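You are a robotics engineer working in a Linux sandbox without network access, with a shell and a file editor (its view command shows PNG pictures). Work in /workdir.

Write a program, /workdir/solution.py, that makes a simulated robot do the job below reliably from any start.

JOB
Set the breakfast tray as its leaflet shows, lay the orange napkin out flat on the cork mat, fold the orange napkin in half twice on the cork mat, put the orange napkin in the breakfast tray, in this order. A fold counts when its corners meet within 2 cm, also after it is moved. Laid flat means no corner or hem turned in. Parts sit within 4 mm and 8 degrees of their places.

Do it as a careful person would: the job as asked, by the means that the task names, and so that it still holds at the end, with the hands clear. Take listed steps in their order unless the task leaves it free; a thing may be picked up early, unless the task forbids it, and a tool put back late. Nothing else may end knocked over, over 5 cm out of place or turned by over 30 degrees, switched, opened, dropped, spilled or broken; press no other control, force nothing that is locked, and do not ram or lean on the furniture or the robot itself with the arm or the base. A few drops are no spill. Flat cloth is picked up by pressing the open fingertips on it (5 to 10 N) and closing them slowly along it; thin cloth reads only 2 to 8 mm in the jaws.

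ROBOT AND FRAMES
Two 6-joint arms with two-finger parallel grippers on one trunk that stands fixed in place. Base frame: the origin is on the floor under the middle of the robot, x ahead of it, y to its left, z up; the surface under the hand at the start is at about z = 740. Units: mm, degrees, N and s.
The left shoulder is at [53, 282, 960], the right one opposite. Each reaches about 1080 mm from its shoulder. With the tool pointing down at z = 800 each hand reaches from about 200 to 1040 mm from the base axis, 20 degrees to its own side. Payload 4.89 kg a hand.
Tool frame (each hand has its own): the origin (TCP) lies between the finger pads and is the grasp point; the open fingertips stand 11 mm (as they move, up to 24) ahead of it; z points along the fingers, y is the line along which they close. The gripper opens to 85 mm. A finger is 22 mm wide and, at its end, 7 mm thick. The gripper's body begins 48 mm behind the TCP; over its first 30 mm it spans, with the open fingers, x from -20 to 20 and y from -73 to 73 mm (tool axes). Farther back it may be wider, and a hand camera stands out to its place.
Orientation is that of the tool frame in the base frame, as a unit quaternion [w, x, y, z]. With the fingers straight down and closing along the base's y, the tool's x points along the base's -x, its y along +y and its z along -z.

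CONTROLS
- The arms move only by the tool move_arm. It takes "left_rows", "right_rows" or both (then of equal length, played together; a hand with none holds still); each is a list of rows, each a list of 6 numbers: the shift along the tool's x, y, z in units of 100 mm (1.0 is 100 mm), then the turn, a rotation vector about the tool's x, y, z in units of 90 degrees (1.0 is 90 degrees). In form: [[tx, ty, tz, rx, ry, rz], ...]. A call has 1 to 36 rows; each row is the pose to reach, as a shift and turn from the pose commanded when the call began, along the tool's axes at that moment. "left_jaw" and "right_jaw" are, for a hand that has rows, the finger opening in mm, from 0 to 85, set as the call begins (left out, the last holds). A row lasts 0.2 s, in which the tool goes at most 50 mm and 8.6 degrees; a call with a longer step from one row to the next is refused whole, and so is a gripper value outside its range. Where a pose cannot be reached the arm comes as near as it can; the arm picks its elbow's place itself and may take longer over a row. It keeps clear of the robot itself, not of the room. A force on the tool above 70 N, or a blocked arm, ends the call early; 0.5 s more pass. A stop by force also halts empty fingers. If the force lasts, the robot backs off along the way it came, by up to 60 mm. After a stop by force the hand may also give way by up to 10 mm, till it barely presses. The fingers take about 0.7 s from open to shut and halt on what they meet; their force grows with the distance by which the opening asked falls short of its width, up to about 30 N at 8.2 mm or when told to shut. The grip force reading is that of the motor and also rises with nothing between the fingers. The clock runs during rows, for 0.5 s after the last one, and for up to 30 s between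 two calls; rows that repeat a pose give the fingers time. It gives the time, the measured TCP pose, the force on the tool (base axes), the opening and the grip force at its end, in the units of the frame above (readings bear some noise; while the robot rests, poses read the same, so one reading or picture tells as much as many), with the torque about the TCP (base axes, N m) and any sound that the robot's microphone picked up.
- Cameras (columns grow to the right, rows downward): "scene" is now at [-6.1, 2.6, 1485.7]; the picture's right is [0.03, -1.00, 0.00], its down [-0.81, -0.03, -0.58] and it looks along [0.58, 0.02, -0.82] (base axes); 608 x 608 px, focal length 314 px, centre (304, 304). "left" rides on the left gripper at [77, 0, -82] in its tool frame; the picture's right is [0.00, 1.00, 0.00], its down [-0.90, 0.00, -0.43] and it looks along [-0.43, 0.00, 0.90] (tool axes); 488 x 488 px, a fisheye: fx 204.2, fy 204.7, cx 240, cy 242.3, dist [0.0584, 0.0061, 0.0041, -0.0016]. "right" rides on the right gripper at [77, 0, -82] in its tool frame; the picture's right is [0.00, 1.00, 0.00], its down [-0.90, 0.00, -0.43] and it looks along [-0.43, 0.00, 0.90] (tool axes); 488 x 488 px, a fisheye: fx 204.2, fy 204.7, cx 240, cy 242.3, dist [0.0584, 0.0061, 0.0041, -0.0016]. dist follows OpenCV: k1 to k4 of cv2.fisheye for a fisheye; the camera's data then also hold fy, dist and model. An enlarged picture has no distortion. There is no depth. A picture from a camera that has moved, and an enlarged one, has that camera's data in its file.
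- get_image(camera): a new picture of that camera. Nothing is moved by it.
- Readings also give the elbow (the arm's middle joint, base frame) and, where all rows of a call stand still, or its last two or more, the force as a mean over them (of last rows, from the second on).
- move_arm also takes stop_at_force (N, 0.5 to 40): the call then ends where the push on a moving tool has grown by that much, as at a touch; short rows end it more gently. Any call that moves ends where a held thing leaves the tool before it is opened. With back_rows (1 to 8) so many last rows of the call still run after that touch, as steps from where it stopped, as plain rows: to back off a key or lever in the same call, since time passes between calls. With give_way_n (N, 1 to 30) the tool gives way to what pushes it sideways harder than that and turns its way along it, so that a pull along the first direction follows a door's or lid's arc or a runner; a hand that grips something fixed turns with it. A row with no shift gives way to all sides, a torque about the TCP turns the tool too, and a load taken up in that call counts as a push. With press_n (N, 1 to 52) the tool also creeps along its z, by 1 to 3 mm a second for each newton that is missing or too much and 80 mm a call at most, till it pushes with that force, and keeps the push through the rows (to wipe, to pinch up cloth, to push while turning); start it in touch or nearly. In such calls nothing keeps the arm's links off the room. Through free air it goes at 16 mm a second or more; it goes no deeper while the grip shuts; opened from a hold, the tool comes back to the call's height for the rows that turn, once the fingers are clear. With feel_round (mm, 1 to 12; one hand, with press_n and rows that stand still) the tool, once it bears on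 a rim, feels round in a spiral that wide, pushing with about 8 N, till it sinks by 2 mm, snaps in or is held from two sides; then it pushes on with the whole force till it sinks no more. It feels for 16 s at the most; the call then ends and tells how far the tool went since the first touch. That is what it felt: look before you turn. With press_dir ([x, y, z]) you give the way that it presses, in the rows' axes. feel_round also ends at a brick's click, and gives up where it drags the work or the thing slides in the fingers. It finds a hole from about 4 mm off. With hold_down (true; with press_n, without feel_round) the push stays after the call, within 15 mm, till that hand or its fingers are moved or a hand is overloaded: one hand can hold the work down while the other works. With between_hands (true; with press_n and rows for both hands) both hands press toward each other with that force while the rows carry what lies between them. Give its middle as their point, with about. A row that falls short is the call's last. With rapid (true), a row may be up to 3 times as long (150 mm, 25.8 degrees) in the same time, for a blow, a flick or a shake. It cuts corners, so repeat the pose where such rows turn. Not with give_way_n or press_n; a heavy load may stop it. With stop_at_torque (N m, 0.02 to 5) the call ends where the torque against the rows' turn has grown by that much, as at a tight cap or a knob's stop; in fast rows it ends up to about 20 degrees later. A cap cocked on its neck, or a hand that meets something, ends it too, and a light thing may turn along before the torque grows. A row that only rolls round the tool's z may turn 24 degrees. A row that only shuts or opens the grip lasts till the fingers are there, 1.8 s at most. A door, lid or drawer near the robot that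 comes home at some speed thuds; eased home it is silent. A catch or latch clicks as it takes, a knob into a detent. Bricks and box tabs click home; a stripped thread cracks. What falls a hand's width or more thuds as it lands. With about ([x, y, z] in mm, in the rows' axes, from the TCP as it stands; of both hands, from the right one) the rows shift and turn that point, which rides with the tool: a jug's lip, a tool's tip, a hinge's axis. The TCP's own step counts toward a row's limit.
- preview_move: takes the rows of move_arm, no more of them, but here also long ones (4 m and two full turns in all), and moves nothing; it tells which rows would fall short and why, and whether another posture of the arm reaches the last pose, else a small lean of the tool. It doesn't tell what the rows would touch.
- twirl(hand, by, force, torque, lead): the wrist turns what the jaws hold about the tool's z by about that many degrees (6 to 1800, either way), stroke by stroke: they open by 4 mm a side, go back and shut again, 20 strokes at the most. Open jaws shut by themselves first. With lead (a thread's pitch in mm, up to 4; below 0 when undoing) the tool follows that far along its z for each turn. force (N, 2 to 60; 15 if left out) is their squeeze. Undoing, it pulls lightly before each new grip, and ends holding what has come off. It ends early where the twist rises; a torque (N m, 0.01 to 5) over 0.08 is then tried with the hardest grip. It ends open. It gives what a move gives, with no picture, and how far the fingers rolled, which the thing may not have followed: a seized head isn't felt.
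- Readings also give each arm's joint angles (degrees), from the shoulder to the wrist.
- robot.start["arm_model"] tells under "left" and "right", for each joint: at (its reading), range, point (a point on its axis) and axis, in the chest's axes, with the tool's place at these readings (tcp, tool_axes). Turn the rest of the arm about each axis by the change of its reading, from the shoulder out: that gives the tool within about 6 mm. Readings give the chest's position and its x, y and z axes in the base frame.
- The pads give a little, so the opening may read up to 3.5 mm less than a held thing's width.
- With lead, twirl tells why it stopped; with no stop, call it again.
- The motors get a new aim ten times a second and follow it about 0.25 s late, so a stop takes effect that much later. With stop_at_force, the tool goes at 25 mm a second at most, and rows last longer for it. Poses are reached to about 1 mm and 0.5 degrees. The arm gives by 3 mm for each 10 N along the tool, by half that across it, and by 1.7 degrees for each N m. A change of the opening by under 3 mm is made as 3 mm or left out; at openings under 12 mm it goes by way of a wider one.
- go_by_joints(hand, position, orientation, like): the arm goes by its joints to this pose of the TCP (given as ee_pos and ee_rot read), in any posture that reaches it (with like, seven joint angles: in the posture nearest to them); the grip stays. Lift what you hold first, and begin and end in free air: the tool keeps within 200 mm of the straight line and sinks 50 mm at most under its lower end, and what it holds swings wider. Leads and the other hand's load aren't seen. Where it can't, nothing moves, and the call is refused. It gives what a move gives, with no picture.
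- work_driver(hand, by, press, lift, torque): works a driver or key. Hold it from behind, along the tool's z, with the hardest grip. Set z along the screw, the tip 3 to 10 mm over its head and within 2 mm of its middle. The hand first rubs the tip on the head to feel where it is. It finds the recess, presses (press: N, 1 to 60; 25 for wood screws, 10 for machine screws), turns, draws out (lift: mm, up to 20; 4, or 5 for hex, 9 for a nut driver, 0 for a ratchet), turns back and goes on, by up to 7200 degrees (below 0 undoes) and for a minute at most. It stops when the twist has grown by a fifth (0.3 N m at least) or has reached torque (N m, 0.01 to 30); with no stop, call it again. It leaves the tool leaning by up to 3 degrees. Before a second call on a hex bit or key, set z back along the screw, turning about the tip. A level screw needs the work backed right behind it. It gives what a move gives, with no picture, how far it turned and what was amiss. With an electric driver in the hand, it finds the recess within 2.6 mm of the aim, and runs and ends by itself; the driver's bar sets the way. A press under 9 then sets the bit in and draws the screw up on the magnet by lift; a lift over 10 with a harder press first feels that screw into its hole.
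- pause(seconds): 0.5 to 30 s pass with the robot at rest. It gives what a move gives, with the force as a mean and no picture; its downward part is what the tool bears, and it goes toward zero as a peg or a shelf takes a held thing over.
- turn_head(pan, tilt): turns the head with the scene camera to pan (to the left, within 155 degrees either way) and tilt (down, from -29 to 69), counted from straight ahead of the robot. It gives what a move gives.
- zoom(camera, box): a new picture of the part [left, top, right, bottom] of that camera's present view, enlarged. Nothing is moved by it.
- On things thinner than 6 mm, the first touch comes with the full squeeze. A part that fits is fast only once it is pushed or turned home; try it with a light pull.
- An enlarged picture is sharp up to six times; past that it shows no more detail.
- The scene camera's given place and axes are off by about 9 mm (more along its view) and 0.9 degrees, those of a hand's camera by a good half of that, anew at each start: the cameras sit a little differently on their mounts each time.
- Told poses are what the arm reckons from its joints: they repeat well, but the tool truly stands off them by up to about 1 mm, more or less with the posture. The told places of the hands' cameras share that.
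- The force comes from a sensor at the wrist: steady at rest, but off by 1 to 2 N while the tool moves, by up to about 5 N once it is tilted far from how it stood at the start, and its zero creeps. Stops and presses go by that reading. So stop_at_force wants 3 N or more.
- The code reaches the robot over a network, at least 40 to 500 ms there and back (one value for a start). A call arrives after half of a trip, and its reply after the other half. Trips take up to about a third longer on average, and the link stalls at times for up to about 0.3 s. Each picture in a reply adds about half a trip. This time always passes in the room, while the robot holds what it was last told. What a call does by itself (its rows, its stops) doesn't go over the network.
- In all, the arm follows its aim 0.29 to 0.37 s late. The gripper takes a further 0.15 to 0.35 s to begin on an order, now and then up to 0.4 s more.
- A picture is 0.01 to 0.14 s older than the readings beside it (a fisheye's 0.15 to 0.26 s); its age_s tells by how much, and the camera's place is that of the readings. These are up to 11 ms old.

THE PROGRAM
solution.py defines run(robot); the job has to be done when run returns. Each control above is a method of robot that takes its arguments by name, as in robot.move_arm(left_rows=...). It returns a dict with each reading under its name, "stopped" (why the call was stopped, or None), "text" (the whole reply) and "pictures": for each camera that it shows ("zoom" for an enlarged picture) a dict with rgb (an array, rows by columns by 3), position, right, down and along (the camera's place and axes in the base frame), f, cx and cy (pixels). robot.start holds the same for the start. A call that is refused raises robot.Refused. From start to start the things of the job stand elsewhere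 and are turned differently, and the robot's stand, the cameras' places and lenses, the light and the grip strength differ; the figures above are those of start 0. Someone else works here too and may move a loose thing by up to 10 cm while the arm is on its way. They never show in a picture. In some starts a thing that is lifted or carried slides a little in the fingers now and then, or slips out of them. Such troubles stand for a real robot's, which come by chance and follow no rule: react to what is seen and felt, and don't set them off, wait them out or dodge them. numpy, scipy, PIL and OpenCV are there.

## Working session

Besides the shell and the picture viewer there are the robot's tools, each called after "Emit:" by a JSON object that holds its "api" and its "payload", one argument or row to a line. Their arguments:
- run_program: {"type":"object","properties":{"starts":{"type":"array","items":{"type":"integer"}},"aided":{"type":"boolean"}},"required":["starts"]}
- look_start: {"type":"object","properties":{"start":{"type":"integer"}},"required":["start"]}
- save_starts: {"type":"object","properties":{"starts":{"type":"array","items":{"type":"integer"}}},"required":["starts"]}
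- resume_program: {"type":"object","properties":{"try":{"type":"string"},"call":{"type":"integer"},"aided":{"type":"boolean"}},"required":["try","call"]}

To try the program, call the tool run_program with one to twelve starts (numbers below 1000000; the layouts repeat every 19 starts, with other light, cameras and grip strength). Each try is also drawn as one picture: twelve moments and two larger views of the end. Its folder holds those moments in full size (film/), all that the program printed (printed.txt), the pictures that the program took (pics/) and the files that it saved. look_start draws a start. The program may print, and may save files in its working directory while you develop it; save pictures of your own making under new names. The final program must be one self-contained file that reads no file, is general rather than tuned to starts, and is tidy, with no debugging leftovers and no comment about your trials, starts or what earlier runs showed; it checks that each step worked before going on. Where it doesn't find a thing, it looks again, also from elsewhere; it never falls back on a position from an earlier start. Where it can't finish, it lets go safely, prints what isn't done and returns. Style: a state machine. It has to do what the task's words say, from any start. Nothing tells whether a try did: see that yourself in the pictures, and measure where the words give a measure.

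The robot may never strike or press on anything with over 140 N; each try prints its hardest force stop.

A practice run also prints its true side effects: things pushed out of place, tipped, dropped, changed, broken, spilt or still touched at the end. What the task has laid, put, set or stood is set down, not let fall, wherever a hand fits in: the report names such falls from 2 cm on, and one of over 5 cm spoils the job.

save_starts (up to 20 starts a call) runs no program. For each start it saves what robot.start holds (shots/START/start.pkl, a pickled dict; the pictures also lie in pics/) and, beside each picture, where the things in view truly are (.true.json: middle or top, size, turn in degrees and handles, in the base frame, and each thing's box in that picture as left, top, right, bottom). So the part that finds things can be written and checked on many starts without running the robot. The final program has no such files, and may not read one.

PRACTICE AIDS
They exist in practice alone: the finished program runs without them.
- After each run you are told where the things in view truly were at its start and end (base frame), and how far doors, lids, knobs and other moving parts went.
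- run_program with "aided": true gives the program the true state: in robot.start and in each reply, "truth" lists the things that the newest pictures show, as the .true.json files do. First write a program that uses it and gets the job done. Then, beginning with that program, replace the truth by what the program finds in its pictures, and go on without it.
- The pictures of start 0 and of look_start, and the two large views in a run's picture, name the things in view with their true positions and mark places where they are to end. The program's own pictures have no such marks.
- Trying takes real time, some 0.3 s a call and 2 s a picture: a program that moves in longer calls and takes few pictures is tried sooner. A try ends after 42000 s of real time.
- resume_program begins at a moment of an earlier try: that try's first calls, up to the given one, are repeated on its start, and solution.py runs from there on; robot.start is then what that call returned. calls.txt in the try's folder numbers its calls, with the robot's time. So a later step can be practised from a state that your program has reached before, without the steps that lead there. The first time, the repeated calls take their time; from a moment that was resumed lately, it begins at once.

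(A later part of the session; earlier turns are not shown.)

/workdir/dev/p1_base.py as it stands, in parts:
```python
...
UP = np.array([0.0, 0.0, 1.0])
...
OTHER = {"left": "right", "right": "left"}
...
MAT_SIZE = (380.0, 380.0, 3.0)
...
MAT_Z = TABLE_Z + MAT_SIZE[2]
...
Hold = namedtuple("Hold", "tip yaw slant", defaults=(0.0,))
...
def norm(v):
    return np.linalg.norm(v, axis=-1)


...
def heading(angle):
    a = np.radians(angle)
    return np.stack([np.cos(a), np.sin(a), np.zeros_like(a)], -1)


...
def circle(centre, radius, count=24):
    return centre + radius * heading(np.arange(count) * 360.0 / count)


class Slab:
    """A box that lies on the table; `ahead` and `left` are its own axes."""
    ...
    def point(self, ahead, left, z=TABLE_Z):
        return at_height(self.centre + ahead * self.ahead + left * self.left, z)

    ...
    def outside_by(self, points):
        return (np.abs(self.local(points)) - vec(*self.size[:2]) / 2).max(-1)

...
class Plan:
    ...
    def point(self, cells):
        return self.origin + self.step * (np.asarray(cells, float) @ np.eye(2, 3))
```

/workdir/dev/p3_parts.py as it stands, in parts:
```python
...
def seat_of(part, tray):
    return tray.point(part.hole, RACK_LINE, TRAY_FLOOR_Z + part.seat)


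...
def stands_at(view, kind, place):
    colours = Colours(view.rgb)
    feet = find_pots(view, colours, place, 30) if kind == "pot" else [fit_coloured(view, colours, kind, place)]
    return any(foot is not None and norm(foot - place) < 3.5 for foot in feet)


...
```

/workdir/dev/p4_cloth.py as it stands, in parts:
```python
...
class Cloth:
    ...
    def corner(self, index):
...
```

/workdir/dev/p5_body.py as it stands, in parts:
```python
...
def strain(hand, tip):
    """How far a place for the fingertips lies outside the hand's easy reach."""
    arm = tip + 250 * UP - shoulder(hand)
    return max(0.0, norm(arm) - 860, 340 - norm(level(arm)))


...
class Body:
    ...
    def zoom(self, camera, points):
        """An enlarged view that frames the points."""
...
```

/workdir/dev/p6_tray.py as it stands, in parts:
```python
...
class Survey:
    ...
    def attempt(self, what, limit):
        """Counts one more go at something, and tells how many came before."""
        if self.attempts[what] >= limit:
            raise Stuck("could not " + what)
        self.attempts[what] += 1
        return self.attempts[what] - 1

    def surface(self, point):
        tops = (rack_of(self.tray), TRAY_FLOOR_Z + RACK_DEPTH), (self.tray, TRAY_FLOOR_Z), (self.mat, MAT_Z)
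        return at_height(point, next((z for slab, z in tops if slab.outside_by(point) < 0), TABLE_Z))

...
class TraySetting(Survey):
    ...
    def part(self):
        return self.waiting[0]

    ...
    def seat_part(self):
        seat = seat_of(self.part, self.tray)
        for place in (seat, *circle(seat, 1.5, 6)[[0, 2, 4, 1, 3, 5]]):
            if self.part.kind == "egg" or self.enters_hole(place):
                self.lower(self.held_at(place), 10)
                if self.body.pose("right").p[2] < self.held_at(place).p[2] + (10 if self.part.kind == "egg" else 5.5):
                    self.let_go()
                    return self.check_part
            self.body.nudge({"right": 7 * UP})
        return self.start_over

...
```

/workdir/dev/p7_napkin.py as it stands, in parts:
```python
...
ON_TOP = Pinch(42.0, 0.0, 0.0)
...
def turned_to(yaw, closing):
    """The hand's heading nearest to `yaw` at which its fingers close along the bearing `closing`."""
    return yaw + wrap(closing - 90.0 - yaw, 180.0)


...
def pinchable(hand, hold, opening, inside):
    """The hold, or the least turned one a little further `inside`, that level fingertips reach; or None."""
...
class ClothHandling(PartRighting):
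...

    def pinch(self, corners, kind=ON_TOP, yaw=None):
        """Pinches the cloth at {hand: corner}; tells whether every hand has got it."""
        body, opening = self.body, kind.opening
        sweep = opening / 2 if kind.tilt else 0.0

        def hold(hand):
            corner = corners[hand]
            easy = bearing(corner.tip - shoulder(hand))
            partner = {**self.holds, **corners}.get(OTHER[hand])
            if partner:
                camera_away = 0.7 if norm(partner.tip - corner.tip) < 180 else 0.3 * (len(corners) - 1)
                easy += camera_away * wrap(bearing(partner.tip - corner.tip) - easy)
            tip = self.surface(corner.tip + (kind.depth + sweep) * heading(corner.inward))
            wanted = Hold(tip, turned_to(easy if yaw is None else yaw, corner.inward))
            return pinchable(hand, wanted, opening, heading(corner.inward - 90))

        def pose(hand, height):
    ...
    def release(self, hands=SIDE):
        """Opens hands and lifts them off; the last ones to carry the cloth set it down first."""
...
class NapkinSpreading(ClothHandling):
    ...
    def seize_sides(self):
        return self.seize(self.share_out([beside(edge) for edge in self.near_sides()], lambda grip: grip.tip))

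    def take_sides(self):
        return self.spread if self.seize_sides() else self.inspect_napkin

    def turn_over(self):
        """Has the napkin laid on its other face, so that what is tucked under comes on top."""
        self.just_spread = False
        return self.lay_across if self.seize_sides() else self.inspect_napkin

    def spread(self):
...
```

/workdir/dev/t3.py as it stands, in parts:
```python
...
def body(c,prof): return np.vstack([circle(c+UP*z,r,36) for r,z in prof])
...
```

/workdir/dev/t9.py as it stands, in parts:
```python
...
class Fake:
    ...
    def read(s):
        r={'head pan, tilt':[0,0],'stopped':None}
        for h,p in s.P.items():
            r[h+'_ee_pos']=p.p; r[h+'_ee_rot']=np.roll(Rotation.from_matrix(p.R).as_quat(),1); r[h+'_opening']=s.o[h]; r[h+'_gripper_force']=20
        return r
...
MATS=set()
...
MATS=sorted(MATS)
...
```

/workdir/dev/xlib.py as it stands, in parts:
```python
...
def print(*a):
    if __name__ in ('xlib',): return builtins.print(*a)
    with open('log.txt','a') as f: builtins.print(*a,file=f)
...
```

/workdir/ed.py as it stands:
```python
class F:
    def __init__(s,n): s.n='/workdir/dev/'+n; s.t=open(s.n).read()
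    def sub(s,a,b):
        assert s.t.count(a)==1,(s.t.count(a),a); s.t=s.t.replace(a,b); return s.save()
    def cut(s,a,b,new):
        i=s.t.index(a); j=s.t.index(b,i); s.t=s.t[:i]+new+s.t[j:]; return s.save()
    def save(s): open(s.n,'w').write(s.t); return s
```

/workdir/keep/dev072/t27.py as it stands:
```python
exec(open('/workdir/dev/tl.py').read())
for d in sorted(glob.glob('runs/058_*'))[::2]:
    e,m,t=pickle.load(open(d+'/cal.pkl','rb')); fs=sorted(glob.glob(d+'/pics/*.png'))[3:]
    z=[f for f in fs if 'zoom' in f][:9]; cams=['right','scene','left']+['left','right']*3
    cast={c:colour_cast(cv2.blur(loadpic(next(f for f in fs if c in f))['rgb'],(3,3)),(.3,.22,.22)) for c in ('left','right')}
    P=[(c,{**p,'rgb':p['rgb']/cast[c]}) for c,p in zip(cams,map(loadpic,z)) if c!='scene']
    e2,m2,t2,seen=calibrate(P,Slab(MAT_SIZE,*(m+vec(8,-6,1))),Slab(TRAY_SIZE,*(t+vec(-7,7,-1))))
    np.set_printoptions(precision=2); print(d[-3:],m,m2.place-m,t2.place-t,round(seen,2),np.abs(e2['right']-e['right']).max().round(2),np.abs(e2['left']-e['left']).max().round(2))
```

```bash
cd /workdir && cat dev/p2_see.py dev/p3_parts.py; cat mf mx mk; cat dev/e9.py dev/e12.py; cat cu.py
```

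```text
# ----------------------------------------------------- colours and outlines

def colour_cast(rgb, tolerances):
    """The tint of a picture's grey surfaces, closed in on by these tolerances for what counts as grey."""
    pixels, cast = np.float32(rgb[::2, ::2]).reshape(-1, 3), np.ones(3, np.float32)
    pixels = pixels[(pixels.max(1) > 60) & (pixels.max(1) < 245)]
    for tolerance in tolerances:
        grey = pixels[(pixels / cast).min(1) > (1 - tolerance) * (pixels / cast).max(1)]
        if len(grey) > 500:
            cast = np.median(grey / grey.mean(1, keepdims=True), axis=0)
    return cast


class Colours:
    """A picture's colours, with the cast of its grey surfaces taken out."""

    def __init__(self, rgb):
        image = cv2.GaussianBlur(np.float32(rgb), (0, 0), 0.8)
        image /= colour_cast(image, (0.22,))
        self.hue, self.saturation, self.value = cv2.split(cv2.cvtColor(image, cv2.COLOR_RGB2HSV))
        self.image, self.light, self.warmth = image, image.mean(-1), image[..., 0] - image[..., 2]

    def mask(self, low_hue, high_hue, saturation):
        in_range = (self.hue - low_hue) % 360 < high_hue - low_hue
        return np.uint8(in_range & (self.saturation > saturation) & (self.value > 25))


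def disc(radius):
    return cv2.getStructuringElement(cv2.MORPH_ELLIPSE, (2 * int(radius) + 1,) * 2)


def outlines(mask):
    found, _ = cv2.findContours(mask, cv2.RETR_EXTERNAL, cv2.CHAIN_APPROX_NONE)
    return sorted(found, key=cv2.contourArea, reverse=True)


def match_edges(view, image, vertices, reach, spacing=3.0):
    """Finds where `image` falls off within `reach` of a convex body's outline, its shaded foot left out.

    Gives the outline points as weights on the vertices, their outward normals,
    the matching pixels, and the share of the outline that was matched.
    """
    pixels = view.project(vertices)
    hull = cv2.convexHull(np.float32(pixels), returnPoints=False).ravel()
    weights, normals = [], []
    for a, b in zip(hull, np.roll(hull, -1)):
        side = pixels[b] - pixels[a]
        count = int(np.clip(norm(side) / spacing, 1, 120))
        part = np.zeros((count, len(vertices)))
        part[:, b] = (np.arange(count) + 0.5) / count
        part[:, a] = 1 - part[:, b]
        normal = unit(vec(side[1], -side[0]))
        weights.append(part)
        normals.append(np.tile(normal * np.sign(normal @ (pixels[a] - pixels.mean(0))), (count, 1)))
    weights, normals = np.vstack(weights), np.vstack(normals)
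    start = view.project(weights @ vertices)
    reach = max(1.5, reach * view.pixels_per_mm(vertices[:, 2].max()))
    steps = np.arange(-reach - 1, reach + 1.1, 0.5)
    fall = -np.gradient(sample(image, start[:, None] + steps[:, None] * normals[:, None]), axis=1)
    best = np.argmax(fall[:, 1:-1], axis=1) + 1
    before, peak, after = (fall[np.arange(len(best)), best + k] for k in (-1, 0, 1))
    offset = steps[best] + 0.25 * (after - before) / np.maximum(2 * peak - before - after, 1e-6)
    found = start + offset[:, None] * normals
    heights = weights @ vertices[:, 2]
    clear = (heights > vertices[:, 2].max() - 4) | (heights > TABLE_Z + 20)
    good = clear & (peak > 1.5) & (peak >= np.maximum(before, after)) & view.holds(found, 4)
    return weights[good], normals[good], found[good], good.sum() / max(clear.sum(), 1)


def fit_outlines(model, start, spread, reaches):
    """Fits parameters so that the bodies of model(x) = [(view, image, vertices)] meet their edges.

    `spread` is how far each parameter is expected to stray from `start`.
    Gives the parameters and, for each body, the share of its outline that was seen.
    """
    x = start
    for reach in reaches:
        matches = [match_edges(*body, reach) for body in model(x)]

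        def residuals(y):
            gaps = [np.sum((view.project(weights @ vertices) - pixels) * normals, 1)
                    for (view, _, vertices), (weights, normals, pixels, _) in zip(model(y), matches)]
            gaps = np.concatenate(gaps)
            soft = max(0.5, reach / 2)
            return np.r_[gaps / (1 + (gaps / soft) ** 2) ** 0.4, 2.0 * (y - start) / spread]

        x = least_squares(residuals, x, x_scale=spread, max_nfev=12).x
    return x, [match_edges(*body, 0.7)[3] for body in model(x)]


# ------------------------------------------------------------ mat and tray

def find_slab(view, size, around, facing):
    """The wood- or cork-coloured rectangle of this size that the view shows, or None."""
    plan = Plan(at_height(around, TABLE_Z + size[2] / 2), 800, 3.0)
    mask = view.sample(Colours(view.rgb).mask(20, 50, 0.3), plan.points)
    mask = cv2.morphologyEx(cv2.morphologyEx(mask, cv2.MORPH_CLOSE, disc(1)), cv2.MORPH_OPEN, disc(11))
    best, least = None, 0.2
    for outline in outlines(mask):
        cell, sides, angle = cv2.minAreaRect(outline)
        if cv2.contourArea(outline) < 0.7 * sides[0] * sides[1]:
            continue
        yaw = facing + wrap(angle - facing, 90.0)
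        if abs(wrap(yaw - angle, 180.0)) > 45:
            sides = sides[::-1]
        misfit = np.abs(np.log(vec(*sides) * plan.step / size[:2])).max()
        if misfit < least:
            best, least = Slab(size, *plan.point(cell)[:2], yaw), misfit
    return best


def refine_slab(view, slab, reaches=(12, 4, 1.5)):
    """The slab fitted to its edges in the view, and the share of them that was seen."""
    warmth = Colours(view.rgb).warmth
    place, seen = fit_outlines(lambda x: [(view, warmth, Slab(slab.size, *x).vertices())],
                               slab.place, vec(30, 30, 8), reaches)
    return Slab(slab.size, *place), seen[0]


def calibrate(pictures, mat, tray):
    """Fits the cameras' mounting errors and both slabs to pictures [(camera, picture)].

    Gives the errors by camera, the mat, the tray, and how much of the worse seen outline was matched.
    """
    cameras = sorted({camera for camera, _ in pictures})
    warmths = [Colours(picture["rgb"]).warmth for _, picture in pictures]

    def unpack(x):
        return dict(zip(cameras, x[6:].reshape(-1, 6))), Slab(MAT_SIZE, *x[:3]), Slab(TRAY_SIZE, *x[3:6])

    def model(x):
        errors, *slabs = unpack(x)
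        views = [View(picture, errors[camera]) for camera, picture in pictures]
        return [(view, warmth, slab.vertices()) for view, warmth in zip(views, warmths) for slab in slabs]

    start = np.r_[mat.place, tray.place, np.zeros(6 * len(cameras))]
    spread = np.r_[(30, 30, 5) * 2, (5, 5, 7, 0.6, 0.6, 0.6) * len(cameras)]
    x, seen = fit_outlines(model, start, spread, (22, 14, 7, 3, 1.5, 1))
    return (*unpack(x), min(max(seen[0::2]), max(seen[1::2])))


# ------------------------------------------------------------------- parts

# tips: the fingertips' height over the part's foot; hole: its place along the rack;
# seat: the height of its foot over the tray's floor. The order is the leaflet's.
Part = namedtuple("Part", "name kind tips hole seat")
PARTS = (
    Part("egg cup", "cup", 26.0, 81.0, 0.0),
    Part("boiled egg", "egg", 23.0, 81.0, 24.0),
    Part("jam jar", "jar", 22.0, 23.0, 0.0),
    Part("salt pot", "pot", 25.0, -31.0, 0.0),
    Part("pepper pot", "pot", 25.0, -83.5, 0.0),
)
RACK_LINE = -119.5
RACK_DEPTH = 10.0

# mark: the height of the round feature by which a thing is found; hues: that feature's colour;
# profile: (radius, height) along its body; pitch: how far its top points down when it lies on its side.
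Shape = namedtuple("Shape", "radius height mark hues profile pitch")
EGG_PROFILE = [(20.4 * np.sin(a) * (1 + 0.09 * np.cos(a)), 27.0 * (1 - np.cos(a))) for a in np.linspace(0, np.pi, 21)]
SHAPES = {
    "cup": Shape(24.0, 46.0, 46.0, (195, 235, 0.35), ((21, 0), (21, 3), (8, 8), (8, 14), (20, 26), (24, 46)), -4),
    "egg": Shape(20.4, 54.0, 27.0, (19, 31.5, 0.25), EGG_PROFILE, 14),
    "jar": Shape(19.5, 45.0, 45.0, (43, 58, 0.3), ((19, 0), (19.5, 45)), 0),
    "pot": Shape(16.0, 56.0, 56.0, None, ((16, 0), (16, 50), (11, 56)), 0),
}
CAP_HOLES_RADIUS = 5.6

Thing = namedtuple("Thing", "kind foot")
# A thing on its side. match: how well it was seen, up to 1; way: the bearing toward its foot.
Fallen = namedtuple("Fallen", "match middle way")


def seat_of(part, tray):
    return tray.point(part.hole, RACK_LINE, TRAY_FLOOR_Z + part.seat)


def rack_of(tray):
    return Slab((226.0, 78.0, RACK_DEPTH), *tray.point(0, RACK_LINE)[:2], tray.yaw)


def feature_vertices(kind, foot):
    """The egg's shell, or the top rim of any other thing."""
    shape = SHAPES[kind]
    rim = [(shape.radius, shape.height), (shape.radius, shape.height - (7 if kind == "jar" else 1))]
    profile = shape.profile if kind == "egg" else rim
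    return np.vstack([circle(foot + z * UP, radius, 36) for radius, z in profile])


def band_kernel(inner, outer, step):
    cells = np.arange(-int(outer / step), int(outer / step) + 1) * step
    radius = np.hypot(*np.meshgrid(cells, cells))
    band = np.float32((radius >= inner) & (radius <= outer))
    return band / band.sum()


def band_mean(image, inner, outer, step):
    return cv2.filter2D(np.float32(image), -1, band_kernel(inner, outer, step))


def peaks(score, plan, least, count):
    """The best few places of a score map, at least 25 mm apart."""
    score = score.copy()
    for _ in range(count):
        _, best, _, cell = cv2.minMaxLoc(score)
        if best < least:
            return
        yield plan.point(cell)
        cv2.circle(score, cell, int(25 / plan.step), 0, -1)


def feature_image(colours, kind):
    """A picture in which this kind of thing is lighter than the table and the tray."""
    red, green, blue = cv2.split(colours.image)
    if kind == "egg":
        return cv2.GaussianBlur(3 * red - 4.5 * green + 1.5 * blue, (0, 0), 1.0)
    return green - blue if kind == "jar" else blue - red


def fit_coloured(view, colours, kind, foot):
    """The exact foot of a cup, egg or jar that stands at about this place, or None."""
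    image, nearer = feature_image(colours, kind), unit(view.position - foot - SHAPES[kind].mark * UP)
    x, seen = fit_outlines(lambda x: [(view, image, feature_vertices(kind, foot + level(x) + x[2] * nearer))],
                           np.zeros(3), vec(10, 10, 3), (5, 2, 0.7))
    return foot + level(x) if seen[0] > 0.6 and abs(x[2]) < 22 else None


def blobs(view, colours, shape, around, half):
    """The feet, on the level of `around`, of round patches with the shape's size and colour."""
    plan = Plan(around + shape.mark * UP, half, 2.0)
    mask = view.sample(colours.mask(*shape.hues), plan.points)
    score = (band_mean(mask, 0, 0.9 * shape.radius, plan.step)
             - band_mean(mask, 1.25 * shape.radius, 1.7 * shape.radius, plan.step))
    return [at_height(place, around[2]) for place in peaks(score, plan, 0.55, 3)]


def find_coloured(view, colours, kind, around, half):
    """The foot of the cup, egg or jar that stands on the level of `around`, or None."""
    feet = (fit_coloured(view, colours, kind, foot) for foot in blobs(view, colours, SHAPES[kind], around, half))
    return next((foot for foot in feet if foot is not None), None)


def lying_rings(shape, profile, middle, way):
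    rings = np.array([circle((z - shape.height / 2) * UP, radius) for radius, z in profile])
    return middle + rings @ spin(heading(90), 90 + shape.pitch) @ spin(UP, -way)


def silhouette(view, shape, middle, way, count=60):
    """The outline of a lying thing as seen on its middle's level: offsets from the middle, and their normals."""
    seen = view.on_plane(view.project(lying_rings(shape, shape.profile, middle, way)), middle[2]) - middle
    mask = np.zeros((501, 501), np.uint8)
    for pair in zip(seen, seen[1:]):
        cv2.fillConvexPoly(mask, cv2.convexHull(np.int32(np.round(5 * np.vstack(pair)[:, :2] + 250))), 1)
    outline = outlines(mask)[0][:, 0] / 5 - 50
    marks = np.arange(count) * len(outline) // count
    return outline[marks], bearing(outline[(marks + 8) % len(outline)] - outline[marks - 8]) + 90


def find_fallen(view, kind, around, half, step=1.0):
    """Matches for a thing on its side, by outline and colour: the best of each 50 mm square and way, best first."""
    shape, colours = SHAPES[kind], Colours(view.rgb)
    plan, block, margin = Plan(around + shape.radius * UP, half + 52, step), int(25 / step), int(76 / step)
    slopes = np.stack(np.gradient(np.log(view.sample(colours.image, plan.points) + 20), axis=(1, 0)), -1)
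    steep = [norm(slopes @ heading(turn)[:2]) for turn in range(0, 180, 15)]
    edges = [cv2.blur(cv2.dilate(np.clip((steep[k] - steep[k - 6]) / 0.04, 0, 1), disc(1)), (2, 2)) for k in range(12)]
    coloured = colours.mask(*shape.hues) if shape.hues else np.ones(colours.hue.shape, np.uint8)

    def match(cell, way):
        offsets, normals = silhouette(view, shape, plan.point(cell), way)
        score = np.mean([edges[int(round(normal / 15)) % 12][y:y + 2 * block + 1, x:x + 2 * block + 1]
                         for (x, y), normal in zip(np.int32(np.round(offsets / step + cell - block)), normals)], axis=0)
        _, best, _, shift = cv2.minMaxLoc(score)
        middle = plan.point(cell + np.subtract(shift, block))
        mark = lying_rings(shape, [(shape.radius, shape.mark - 3)], middle, way)[0]
        return Fallen(best * (0.7 + 0.3 * view.sample(coloured, mark[mark[:, 2] > middle[2] + 10]).mean()), middle, way)

    cells = np.linspace(margin, len(plan.points) - margin, -(-half // 25)).astype(int)
    matches = [match(vec(x, y), way) for x in cells for y in cells for way in range(0, 360, int(10 * step))]
    return sorted(matches, key=lambda fallen: -fallen.match)


def fit_egg(views, middle, way, pitch):
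    """The egg's middle, the bearing toward its foot, and its pitch, from its outlines in views from two sides."""
    images = [feature_image(Colours(view.rgb), "egg") for view in views]
    shell = lying_rings(SHAPES["egg"]._replace(pitch=pitch), EGG_PROFILE, np.zeros(3), way).reshape(-1, 3)

    def placed(x):
        return middle + x[:3] + Rotation.from_rotvec(x[3:]).apply(shell)

    x, _ = fit_outlines(lambda x: [(view, image, placed(x)) for view, image in zip(views, images)],
                        np.zeros(6), vec(3, 3, 3, 0.3, 0.3, 0.3), (4, 2, 1, 0.7))
    foot, *_, top = placed(x)
    return middle + x[:3], bearing(foot - top), np.degrees(np.arcsin(unit(foot - top)[2]))


def find_pots(view, colours, around, half):
    """The feet of the pots on the level of `around`, known by the six holes in their caps."""
    shade, rim = -np.log(colours.light + 30), circle(np.zeros(3), CAP_HOLES_RADIUS, 48)
    plan = Plan(around + SHAPES["pot"].mark * UP, half, 0.6)
    top = view.sample(shade, plan.points)

    def hole_depths(rings):
        rings = np.reshape(rings, (6, 8, *np.shape(rings[0])))
        return rings - np.roll(rings, 4, axis=1)

    shifts = np.int32(np.round(-rim[:, :2] / plan.step))
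    score = hole_depths([np.roll(top, shift, axis=(1, 0)) for shift in shifts]).min(0).max(0)
    feet = []
    for place in peaks(score, plan, 0.06, 6):
        centres = Plan(place, 1.0, 0.1).points.reshape(-1, 3)
        holes = hole_depths(view.sample(shade, rim[:, None] + centres))
        phase, centre = np.unravel_index(np.argmax(holes.mean(0)), holes.shape[1:])
        depths = holes[:, phase, centre]
        if depths.min() > max(0.075, 0.55 * depths.mean()):
            feet.append(at_height(centres[centre], around[2]))
    return feet[:2]


def find_things(view, around, half, kinds=tuple(SHAPES)):
    """The things that stand upright on the level of `around`, within `half` of it."""
    colours = Colours(view.rgb)
    things = []
    for kind in kinds:
        feet = (find_pots(view, colours, around, half) if kind == "pot"
                else [find_coloured(view, colours, kind, around, half)])
        things += [Thing(kind, foot) for foot in feet if foot is not None]
    return things


def nearest(things, kind, place, within):
    """The foot of the thing of this kind that is nearest to `place`, or None."""
    feet = [thing.foot for thing in things if thing.kind == kind and norm(level(thing.foot - place)) < within]
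    return min(feet, key=lambda foot: norm(foot - place), default=None)


def stands_at(view, kind, place):
    colours = Colours(view.rgb)
    feet = find_pots(view, colours, place, 30) if kind == "pot" else [fit_coloured(view, colours, kind, place)]
    return any(foot is not None and norm(foot - place) < 3.5 for foot in feet)


def triangulate(sightings):
    """The point nearest to the rays [(view, a point on the ray)]."""
    rays = [unit(point - view.position) for view, point in sightings]
    across = [np.eye(3) - np.outer(ray, ray) for ray in rays]
    return np.linalg.solve(sum(across), sum(a @ point for a, (_, point) in zip(across, sightings)))


def paleness(view, foot):
    """How light the side of a pot looks beside the table around it."""
    light = Colours(view.rgb).light
    facing = bearing(view.position - foot)
    wall = [foot + SHAPES["pot"].radius * heading(facing + turn) + z * UP
            for turn in range(-30, 31, 10) for z in range(8, 33, 4)]
    table = np.percentile(view.sample(light, circle(foot, 45)), 65)
    return float(np.median(view.sample(light, np.array(wall))) / table)


def room(points, things):
    """The least gap between the points and the things, seen from above."""
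    return min((norm((points - thing.foot)[:, :2]).min() - SHAPES[thing.kind].radius for thing in things), default=99)


def finger_room(foot, yaw, opening, others, tray):
    """The least gap between the open fingers around `foot` and the other things or the tray's rim."""
    marks = np.array([foot + a * heading(yaw) + side * (opening / 2 + b) * heading(yaw + 90.0)
                      for a in (-11, 0, 11) for b in (0, 13) for side in (-1, 1)])
    return min(room(marks, others), np.abs(tray.outside_by(marks) + 4).min() + 2)


#!/bin/bash
# full job with logging
cd /workdir; ./mk p1_base.py p2_see.py p3_parts.py p4_cloth.py p5_body.py p6_tray.py p7_napkin.py dbg.py e9.py
#!/bin/bash
cd /workdir; ./mk p1_base.py p2_see.py p3_parts.py p4_cloth.py p5_body.py p6_tray.py p7_napkin.py dbg.py $1
#!/bin/bash
cd /workdir/dev; cat "$@" > ../solution.py; python3 -m py_compile ../solution.py; date

_c=ClothHandling.carry
def _carry(job,st,*a,**k):
    if STATE[0]=='fold_twice':
        b=job.body; h=list(job.holds)[0]; NPIC[0]+=1; cv2.imwrite('c%02dg.jpg'%NPIC[0],np.uint8(np.clip(b.zoom(h,circle(b.fingertips(h),45)).rgb[...,::-1],0,255)))
    r=_c(job,st,*a,**k)
    if STATE[0]=='fold_twice': snap(job,list(job.holds.values())[0].tip-60*job.mat.ahead,130)
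    return r
ClothHandling.carry=_carry
def run(robot):
    spy=Spy(robot); job=NapkinServing(Body(spy))
    s=drive(job,job.find_mat,real=70*60)
    s=drive(job,s,until=('take_heap','take_edge','take_next_edge'),real=90*60)
    LOG('END',job.steps_done); print('steps',job.steps_done); job.stand_clear()
_fcost=NapkinServing.fold_cost
NapkinServing.fold_cost=lambda job,t:_fcost(job,t)+(100 if t==0 else 0)+(4 if (t>0)==(int(job.mat.place[0]*1000)%2==0) else 0)
import glob,re,sys,json,pickle,numpy as np,os
for run in sys.argv[1:]:
  for d in sorted(glob.glob('runs/%s_*'%run)):
    if not os.path.exists(d+'/cal.pkl'): continue
    L=open(d+'/log.txt').read().split('\n'); st=prev=''; nap=None; out=[]
    m=pickle.load(open(d+'/cal.pkl','rb'))[1]; a=np.radians(m[2]); R=np.array([[np.cos(a),np.sin(a),0],[-np.sin(a),np.cos(a),0],[0,0,1]])
    for l in L:
        if l.startswith('STATE'): prev,st=st,l.split()[1]
        elif l.startswith('     nap'): nap=np.array(json.loads(l[9:l.rindex(']')+1]))+.5; op=l[l.rindex(']')+1:].split()[0]
        elif l.startswith('RESULT inspect') and prev in('slide_back','inspect_corners'):
            c=(nap-[m[0],m[1],744])@R.T; o=[np.argmax((c-c.mean(0))[:,:2]@v) for v in ((1,-1),(1,1),(-1,1),(-1,-1))]; c=c[o]
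            z=c[:,0]+1j*c[:,1]; S=146*np.array([1-1j,1+1j,-1+1j,-1-1j]); w=np.ones(4)
            for _ in range(20):
                zc,sc=np.average(z,weights=w),np.average(S,weights=w); r=np.sum(w*(z-zc)*np.conj(S-sc)); r/=abs(r); e=abs(z-zc-r*(S-sc)); w=1/(e**2+9)
            g=re.search(r'gaps \[(.*?)\]',l).group(1).split()
            out.append(' '.join('%d:%2d/%-2d'%(o[k],e[k],c[k,2]) for k in range(4))+' op%s v%.0f'%(op,max(map(float,g))))
        elif l.startswith('GAPS') and out: out[-1]+=' '+l[16:].strip()
        elif l.startswith('RESULT press_top') or l.startswith('RESULT check_served') or l.startswith('RESULT fold_twice'):
            D=np.linalg.norm(nap[:,None]-nap[None],axis=2).max(); out[-1]+=' >%.0f'%D
    if out: print(d[5:8],d.split('start')[1].ljust(3),'\n        '.join(out))
```

```bash
cd /workdir && python3 - <<'E'
from ed import F
F('p3_parts.py').sub('''def stands_at(view, kind, place):''','''def stands_at(view, kind, place, leeway):''').sub('''norm(foot - place) < 3.5 for foot in feet)''','''norm(foot - place) < leeway for foot in feet)''')
F('p6_tray.py').sub('''        seat = seat_of(self.part, self.tray)
        if not stands_at(self.body.zoom("right", circle(seat + 40 * UP, 45)), self.part.kind, seat):
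            self.attempt("seat the " + self.part.name, 4)
''','''        seat, task = seat_of(self.part, self.tray), "seat the " + self.part.name
        leeway = (6.0 if self.part.kind == "egg" else 3.5) + 1.5 * self.attempts[task]
        if not stands_at(self.body.zoom("right", circle(seat + 40 * UP, 45)), self.part.kind, seat, leeway):
            self.attempt(task, 4)
''')
F('p7_napkin.py').sub('''    def pinch(self, corners, kind=ON_TOP, yaw=None):''','''    def off_rim(self, hold, opening, inside):
        """The hold, moved `inside` till neither finger comes down on the tray's rim."""
        fingers = np.outer((-1, 1), (opening / 2 + 4) * heading(hold.yaw + 90))
        tips = (hold.tip + shift * inside for shift in range(0, 46, 3))
        tip = next((tip for tip in tips if np.abs(self.tray.outside_by(tip + fingers) + 3).min() > 18), hold.tip)
        return hold._replace(tip=self.surface(tip))

    def pinch(self, corners, kind=ON_TOP, yaw=None):''').sub('''            tip = self.surface(corner.tip + (kind.depth + sweep) * heading(corner.inward))
            wanted = Hold(tip, turned_to(easy if yaw is None else yaw, corner.inward))
            return pinchable(hand, wanted, opening, heading(corner.inward - 90))
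''','''            tip, inside = corner.tip + (kind.depth + sweep) * heading(corner.inward), heading(corner.inward - 90)
            wanted = Hold(tip, turned_to(easy if yaw is None else yaw, corner.inward))
            return pinchable(hand, self.off_rim(wanted, opening, inside), opening, inside)
''').sub('''        return self.spread if self.seize_sides() else self.inspect_napkin
''','''        return self.spread if self.seize_sides() else self.sides_missed
''').sub('''        return self.lay_across if self.seize_sides() else self.inspect_napkin
''','''        return self.lay_across if self.seize_sides() else self.sides_missed

    def sides_missed(self):
        """Looks again, and after every second miss starts afresh from the napkin's middle."""
        self.release()
        return self.take_heap if self.attempt("get hold of the napkin's sides", 12) % 2 else self.inspect_napkin
''')
E
cat dev/t27.py; grep -n "stands_at" dev/*.py | grep -v "^dev/p"
```

```text
src=open('/workdir/dev/t9.py').read(); exec(src[:src.index('for m in MATS:')]); print()
for m in MATS:
  print(m,end=' ')
  for turn in (0,90,-90):
    f=Fake(); j=NapkinServing(Body(f)); j.mat=Slab(MAT_SIZE,*m); j.tray=Slab(TRAY_SIZE,*j.mat.point(25,-385)[:2],m[2]); j.facing=.7*m[2]
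    j.body.zoom=lambda *a:None; find_cloth=lambda *a:None
    j.cloth=rect(j.mat.point(0,0),292,292,m[2]); j.inspect_corners(); b=f.bad
    j.expected=j.plan_strip(); c=j.fold_cost(turn); j.fold_cost=lambda t:abs(t-turn); f.bad=f.lean=0
    n=j.fold_once(); err=max(norm(j.body.fingertips(h)-j.holds[h].tip) for h in j.holds) if j.holds else -1
    print('| %d cost %.1f %s bad %d/%d lean %d err %d'%(turn,c,n.__name__[:7],b,f.bad,f.lean,err),[int(wrap(yaw_of(j.body.pose(h))-m[2])) for h in SIDE],end=' ')
  print()
```

```bash
cd /workdir && cat dev/t9.py; python3 dev/t27.py; cat > dev/t30.py <<'E'
src=open('/workdir/dev/t9.py').read(); exec(src[:src.index('for m in MATS:')]); print()
for m in MATS:
    mat=Slab(MAT_SIZE,*m)
    print(m,[ (t,[int(strain(h,mat.point(0,0,MAT_Z)+138*s*heading(m[2]+t))) for h,s in ((f,1),(OTHER[f],-1))]) for t,f in ((0,'left'),(0,'right'),(90,'left'),(-90,'right'))])
E
python3 dev/t30.py
```

```text
exec(open('/workdir/dev/tl.py').read())
class Fake:
    def __init__(s):
        s.P={h:Pose(vec(600,300*SIDE[h],1050),tool_down(0)) for h in SIDE}; s.o=dict.fromkeys(SIDE,85.); s.start=s.read(); s.bad=0; s.lean=0
    def read(s):
        r={'head pan, tilt':[0,0],'stopped':None}
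        for h,p in s.P.items():
            r[h+'_ee_pos']=p.p; r[h+'_ee_rot']=np.roll(Rotation.from_matrix(p.R).as_quat(),1); r[h+'_opening']=s.o[h]; r[h+'_gripper_force']=20
        return r
    def move_arm(s,**k):
        for h in SIDE:
            if h+'_rows' in k:
                p=last=s.P[h]
                for r in np.array(k[h+'_rows']):
                    q=Pose(p.p+p.R@r[:3]*100,p.R@Rotation.from_rotvec(r[3:]*np.pi/2).as_matrix())
                    assert norm(q.p-last.p)<50.01 and turn_between(q,last)<8.6
                    s.bad+=not reaches(h,q); (reaches(h,q) or print('\n   ',joint_angles(h,q),end='')); last=q; s.lean=max(s.lean,np.degrees(np.arccos(min(1,-q.R[2,2]))))
                s.P[h]=q
                if h+'_jaw' in k: s.o[h]=max(2,k[h+'_jaw'])
        return s.read()
MATS=set()
for s in range(19):
    tr=json.load(open(glob.glob(f'/workdir/shots/{s}/pics/*scene.true.json')[0])); tr=tr if isinstance(tr,list) else tr.get('things',tr)
    m=next(t for t in tr if t['name']=='cork mat'); c=m.get('centre') or m.get('top'); MATS.add((int(c[0]),int(c[1]),-45*(s==14))); print(s,c[:2],end=';')
MATS=sorted(MATS)
def rect(c,a,b,yaw): return Cloth(np.array([Slab((1,1,1),c[0],c[1],yaw).point(i*a/2,j*b/2,MAT_Z) for i,j in ((1,1),(-1,1),(-1,-1),(1,-1))]))
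for m in MATS:
    f=Fake(); j=NapkinServing(Body(f)); j.mat=Slab(MAT_SIZE,*m); j.tray=Slab(TRAY_SIZE,*j.mat.point(25,-385)[:2],m[2]); j.facing=.7*m[2]; print(m)
    _lay=j.lay
    def lay(*a,**k): print(' [',j.mat.local(a[0]).round(),a[1]-m[2],end=']'); return _lay(*a,**k)
    j.lay=lay; _w=j.watch
    class V: pass
    j.body.zoom=lambda *a:None
    shape=[None]
    def find_cloth(v,c,h): return shape[0](c)
    j.cloth=rect(j.mat.point(0,300),150,150,0); last=[0]
    def way(): return wayv[0]
    wayv=[0]
    def lay2(*a,**k): wayv[0]=a[1]; return lay(*a,**k)
    j.lay=lay2
    sq=lambda c:rect(c,292,292,m[2])
    for st,w in (('take_heap',0),('draw_out',lambda c:rect(c,130,130,way()+45)),('take_edge',0),('draw_out',lambda c:rect(c,150,150,way()+45)),('take_edge',0),
        ('lay_across',lambda c:rect(c,170,170,way()+45)),('take_next_edge',0),('lay_across',lambda c:rect(c,220,292,way())),('inspect_napkin',lambda c:rect(c,220,292,way())),('take_sides',0),
        ('spread',lambda c:rect(j.mat.point(-140,0),180,292,m[2])),('slide_back',0),('inspect_napkin',sq),('fold_once',0),('check_strip',lambda c:rect(c,150,292,way())),('NEXT',0),('fold_twice',lambda c:rect(c,146,146,way())),('serve',0),('check_served',lambda c:rect(c,146,146,m[2]))):
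        shape[0]=w; f.bad=f.lean=0; t0=time.time(); print(' ',st[-6:],end=''); n=(n if st=='NEXT' else getattr(j,st))(); print('>'+n.__name__[:5] if st=='check_strip' else '',end=''); print('','BAD%d'%f.bad if f.bad else '','lean%d'%f.lean if f.lean>1 else '','%.0fs'%(time.time()-t0) if time.time()-t0>1 else '',end=';')
    print()
0 [763.0, 125.0];1 [663.0, 175.0];2 [613.0, -25.0];3 [713.0, 125.0];4 [663.0, 125.0];5 [713.0, 25.0];6 [763.0, 125.0];7 [713.0, 25.0];8 [663.0, 125.0];9 [813.0, 75.0];10 [463.0, 125.0];11 [813.0, 175.0];12 [813.0, 125.0];13 [813.0, 125.0];14 [663.0, -486.0];15 [663.0, -25.0];16 [813.0, 75.0];17 [713.0, 75.0];18 [713.0, 125.0];
(463, 125, 0) | 0 cost 0.0 check_s bad 0/0 lean 0 err 0 [0, 0] | 90 cost 2.0 check_s bad 0/0 lean 0 err 0 [0, 0] | -90 cost 2.0 check_s bad 0/0 lean 0 err 0 [0, 0] 
(613, -25, 0) | 0 cost 0.0 check_s bad 0/0 lean 0 err 0 [0, 0] | 90 cost 2.0 check_s bad 0/0 lean 0 err 0 [0, 0] | -90 cost 2.0 check_s bad 0/0 lean 0 err 0 [0, 0] 
(663, -486, -45) | 0 cost 0.0 check_s bad 0/0 lean 10 err 0 [0, 0] 
    [36.6 72.7 12.3 85.1 93.6 33.4]
    [35.9 74.2  9.5 84.3 97.1 39.6]
    [ 35.3  74.5   9.4  85.4 100.6  45.9]
    [ 34.8  73.7  11.8  88.2 103.9  52.4]
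    [ 34.3  72.4  15.4  92.2 107.1  59.2]| 90 cost 78.1 check_s bad 0/5 lean 61 err 77 [67, 0] | -90 cost 2.0 check_s bad 0/0 lean 50 err 0 [70, 0] 
(663, -25, 0) | 0 cost 0.0 check_s bad 0/0 lean 0 err 0 [0, 0] | 90 cost 2.0 check_s bad 0/0 lean 0 err 0 [0, 0] | -90 cost 2.0 check_s bad 0/0 lean 0 err 0 [0, 0] 
(663, 125, 0) | 0 cost 0.0 check_s bad 0/0 lean 0 err 0 [0, 0] | 90 cost 2.0 check_s bad 0/0 lean 0 err 0 [0, 0] | -90 cost 2.0 check_s bad 0/0 lean 8 err 0 [0, 0] 
(663, 175, 0) | 0 cost 0.0 check_s bad 0/0 lean 0 err 0 [0, 0] | 90 cost 2.0 check_s bad 0/0 lean 0 err 0 [0, 0] | -90 cost 2.5 check_s bad 0/0 lean 18 err 0 [0, 0] 
(713, 25, 0) | 0 cost 0.0 check_s bad 0/0 lean 0 err 0 [0, 0] | 90 cost 2.0 check_s bad 0/0 lean 0 err 0 [0, 0] | -90 cost 2.0 check_s bad 0/0 lean 4 err 0 [0, 0] 
(713, 75, 0) | 0 cost 0.0 check_s bad 0/0 lean 0 err 0 [0, 0] | 90 cost 2.0 check_s bad 0/0 lean 0 err 0 [0, 0] | -90 cost 2.0 check_s bad 0/0 lean 10 err 0 [0, 0] 
(713, 125, 0) | 0 cost 0.0 check_s bad 0/0 lean 0 err 0 [0, 0] | 90 cost 2.0 check_s bad 0/0 lean 0 err 0 [0, 0] | -90 cost 2.3 check_s bad 0/0 lean 14 err 0 [0, 0] 
(763, 125, 0) | 0 cost 0.0 check_s bad 0/0 lean 0 err 0 [0, 0] | 90 cost 2.0 check_s bad 0/0 lean 0 err 0 [0, 0] | -90 cost 6.7 check_s bad 0/0 lean 26 err 0 [0, 0] 
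(813, 75, 0) | 0 cost 0.2 check_s bad 0/0 lean 12 err 0 [0, 0] | 90 cost 2.2 check_s bad 0/0 lean 0 err 0 [0, 0] | -90 cost 8.8 check_s bad 0/0 lean 28 err 0 [0, 0] 
(813, 125, 0) | 0 cost 0.0 check_s bad 0/0 lean 7 err 0 [0, 0] | 90 cost 2.0 check_s bad 0/0 lean 0 err 0 [0, 0] | -90 cost 14.0 check_s bad 0/0 lean 36 err 0 [0, 0] 
(813, 175, 0) | 0 cost 0.0 check_s bad 0/0 lean 3 err 0 [0, 0] | 90 cost 2.0 check_s bad 0/0 lean 1 err 0 [0, 0] | -90 cost 21.1 check_s bad 0/0 lean 48 err 0 [0, 0] 
0 [763.0, 125.0];1 [663.0, 175.0];2 [613.0, -25.0];3 [713.0, 125.0];4 [663.0, 125.0];5 [713.0, 25.0];6 [763.0, 125.0];7 [713.0, 25.0];8 [663.0, 125.0];9 [813.0, 75.0];10 [463.0, 125.0];11 [813.0, 175.0];12 [813.0, 125.0];13 [813.0, 125.0];14 [663.0, -486.0];15 [663.0, -25.0];16 [813.0, 75.0];17 [713.0, 75.0];18 [713.0, 125.0];
(463, 125, 0) [(0, [0, 0]), (0, [0, 0]), (90, [0, 0]), (-90, [0, 0])]
(613, -25, 0) [(0, [0, 0]), (0, [0, 0]), (90, [0, 0]), (-90, [0, 0])]
(663, -486, -45) [(0, [364, 0]), (0, [0, 93]), (90, [210, 0]), (-90, [0, 210])]
(663, -25, 0) [(0, [4, 0]), (0, [0, 0]), (90, [0, 0]), (-90, [0, 0])]
(663, 125, 0) [(0, [0, 0]), (0, [60, 0]), (90, [0, 0]), (-90, [0, 0])]
(663, 175, 0) [(0, [0, 0]), (0, [90, 0]), (90, [0, 0]), (-90, [0, 0])]
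(713, 25, 0) [(0, [24, 0]), (0, [48, 0]), (90, [0, 0]), (-90, [0, 0])]
(713, 75, 0) [(0, [3, 0]), (0, [73, 0]), (90, [0, 0]), (-90, [0, 0])]
(713, 125, 0) [(0, [0, 0]), (0, [101, 0]), (90, [0, 0]), (-90, [0, 0])]
(763, 125, 0) [(0, [31, 0]), (0, [142, 0]), (90, [0, 0]), (-90, [0, 0])]
(813, 75, 0) [(0, [96, 0]), (0, [159, 0]), (90, [0, 0]), (-90, [0, 0])]
(813, 125, 0) [(0, [79, 0]), (0, [184, 0]), (90, [0, 0]), (-90, [0, 0])]
(813, 175, 0) [(0, [64, 0]), (0, [211, 0]), (90, [0, 21]), (-90, [21, 0])]
```

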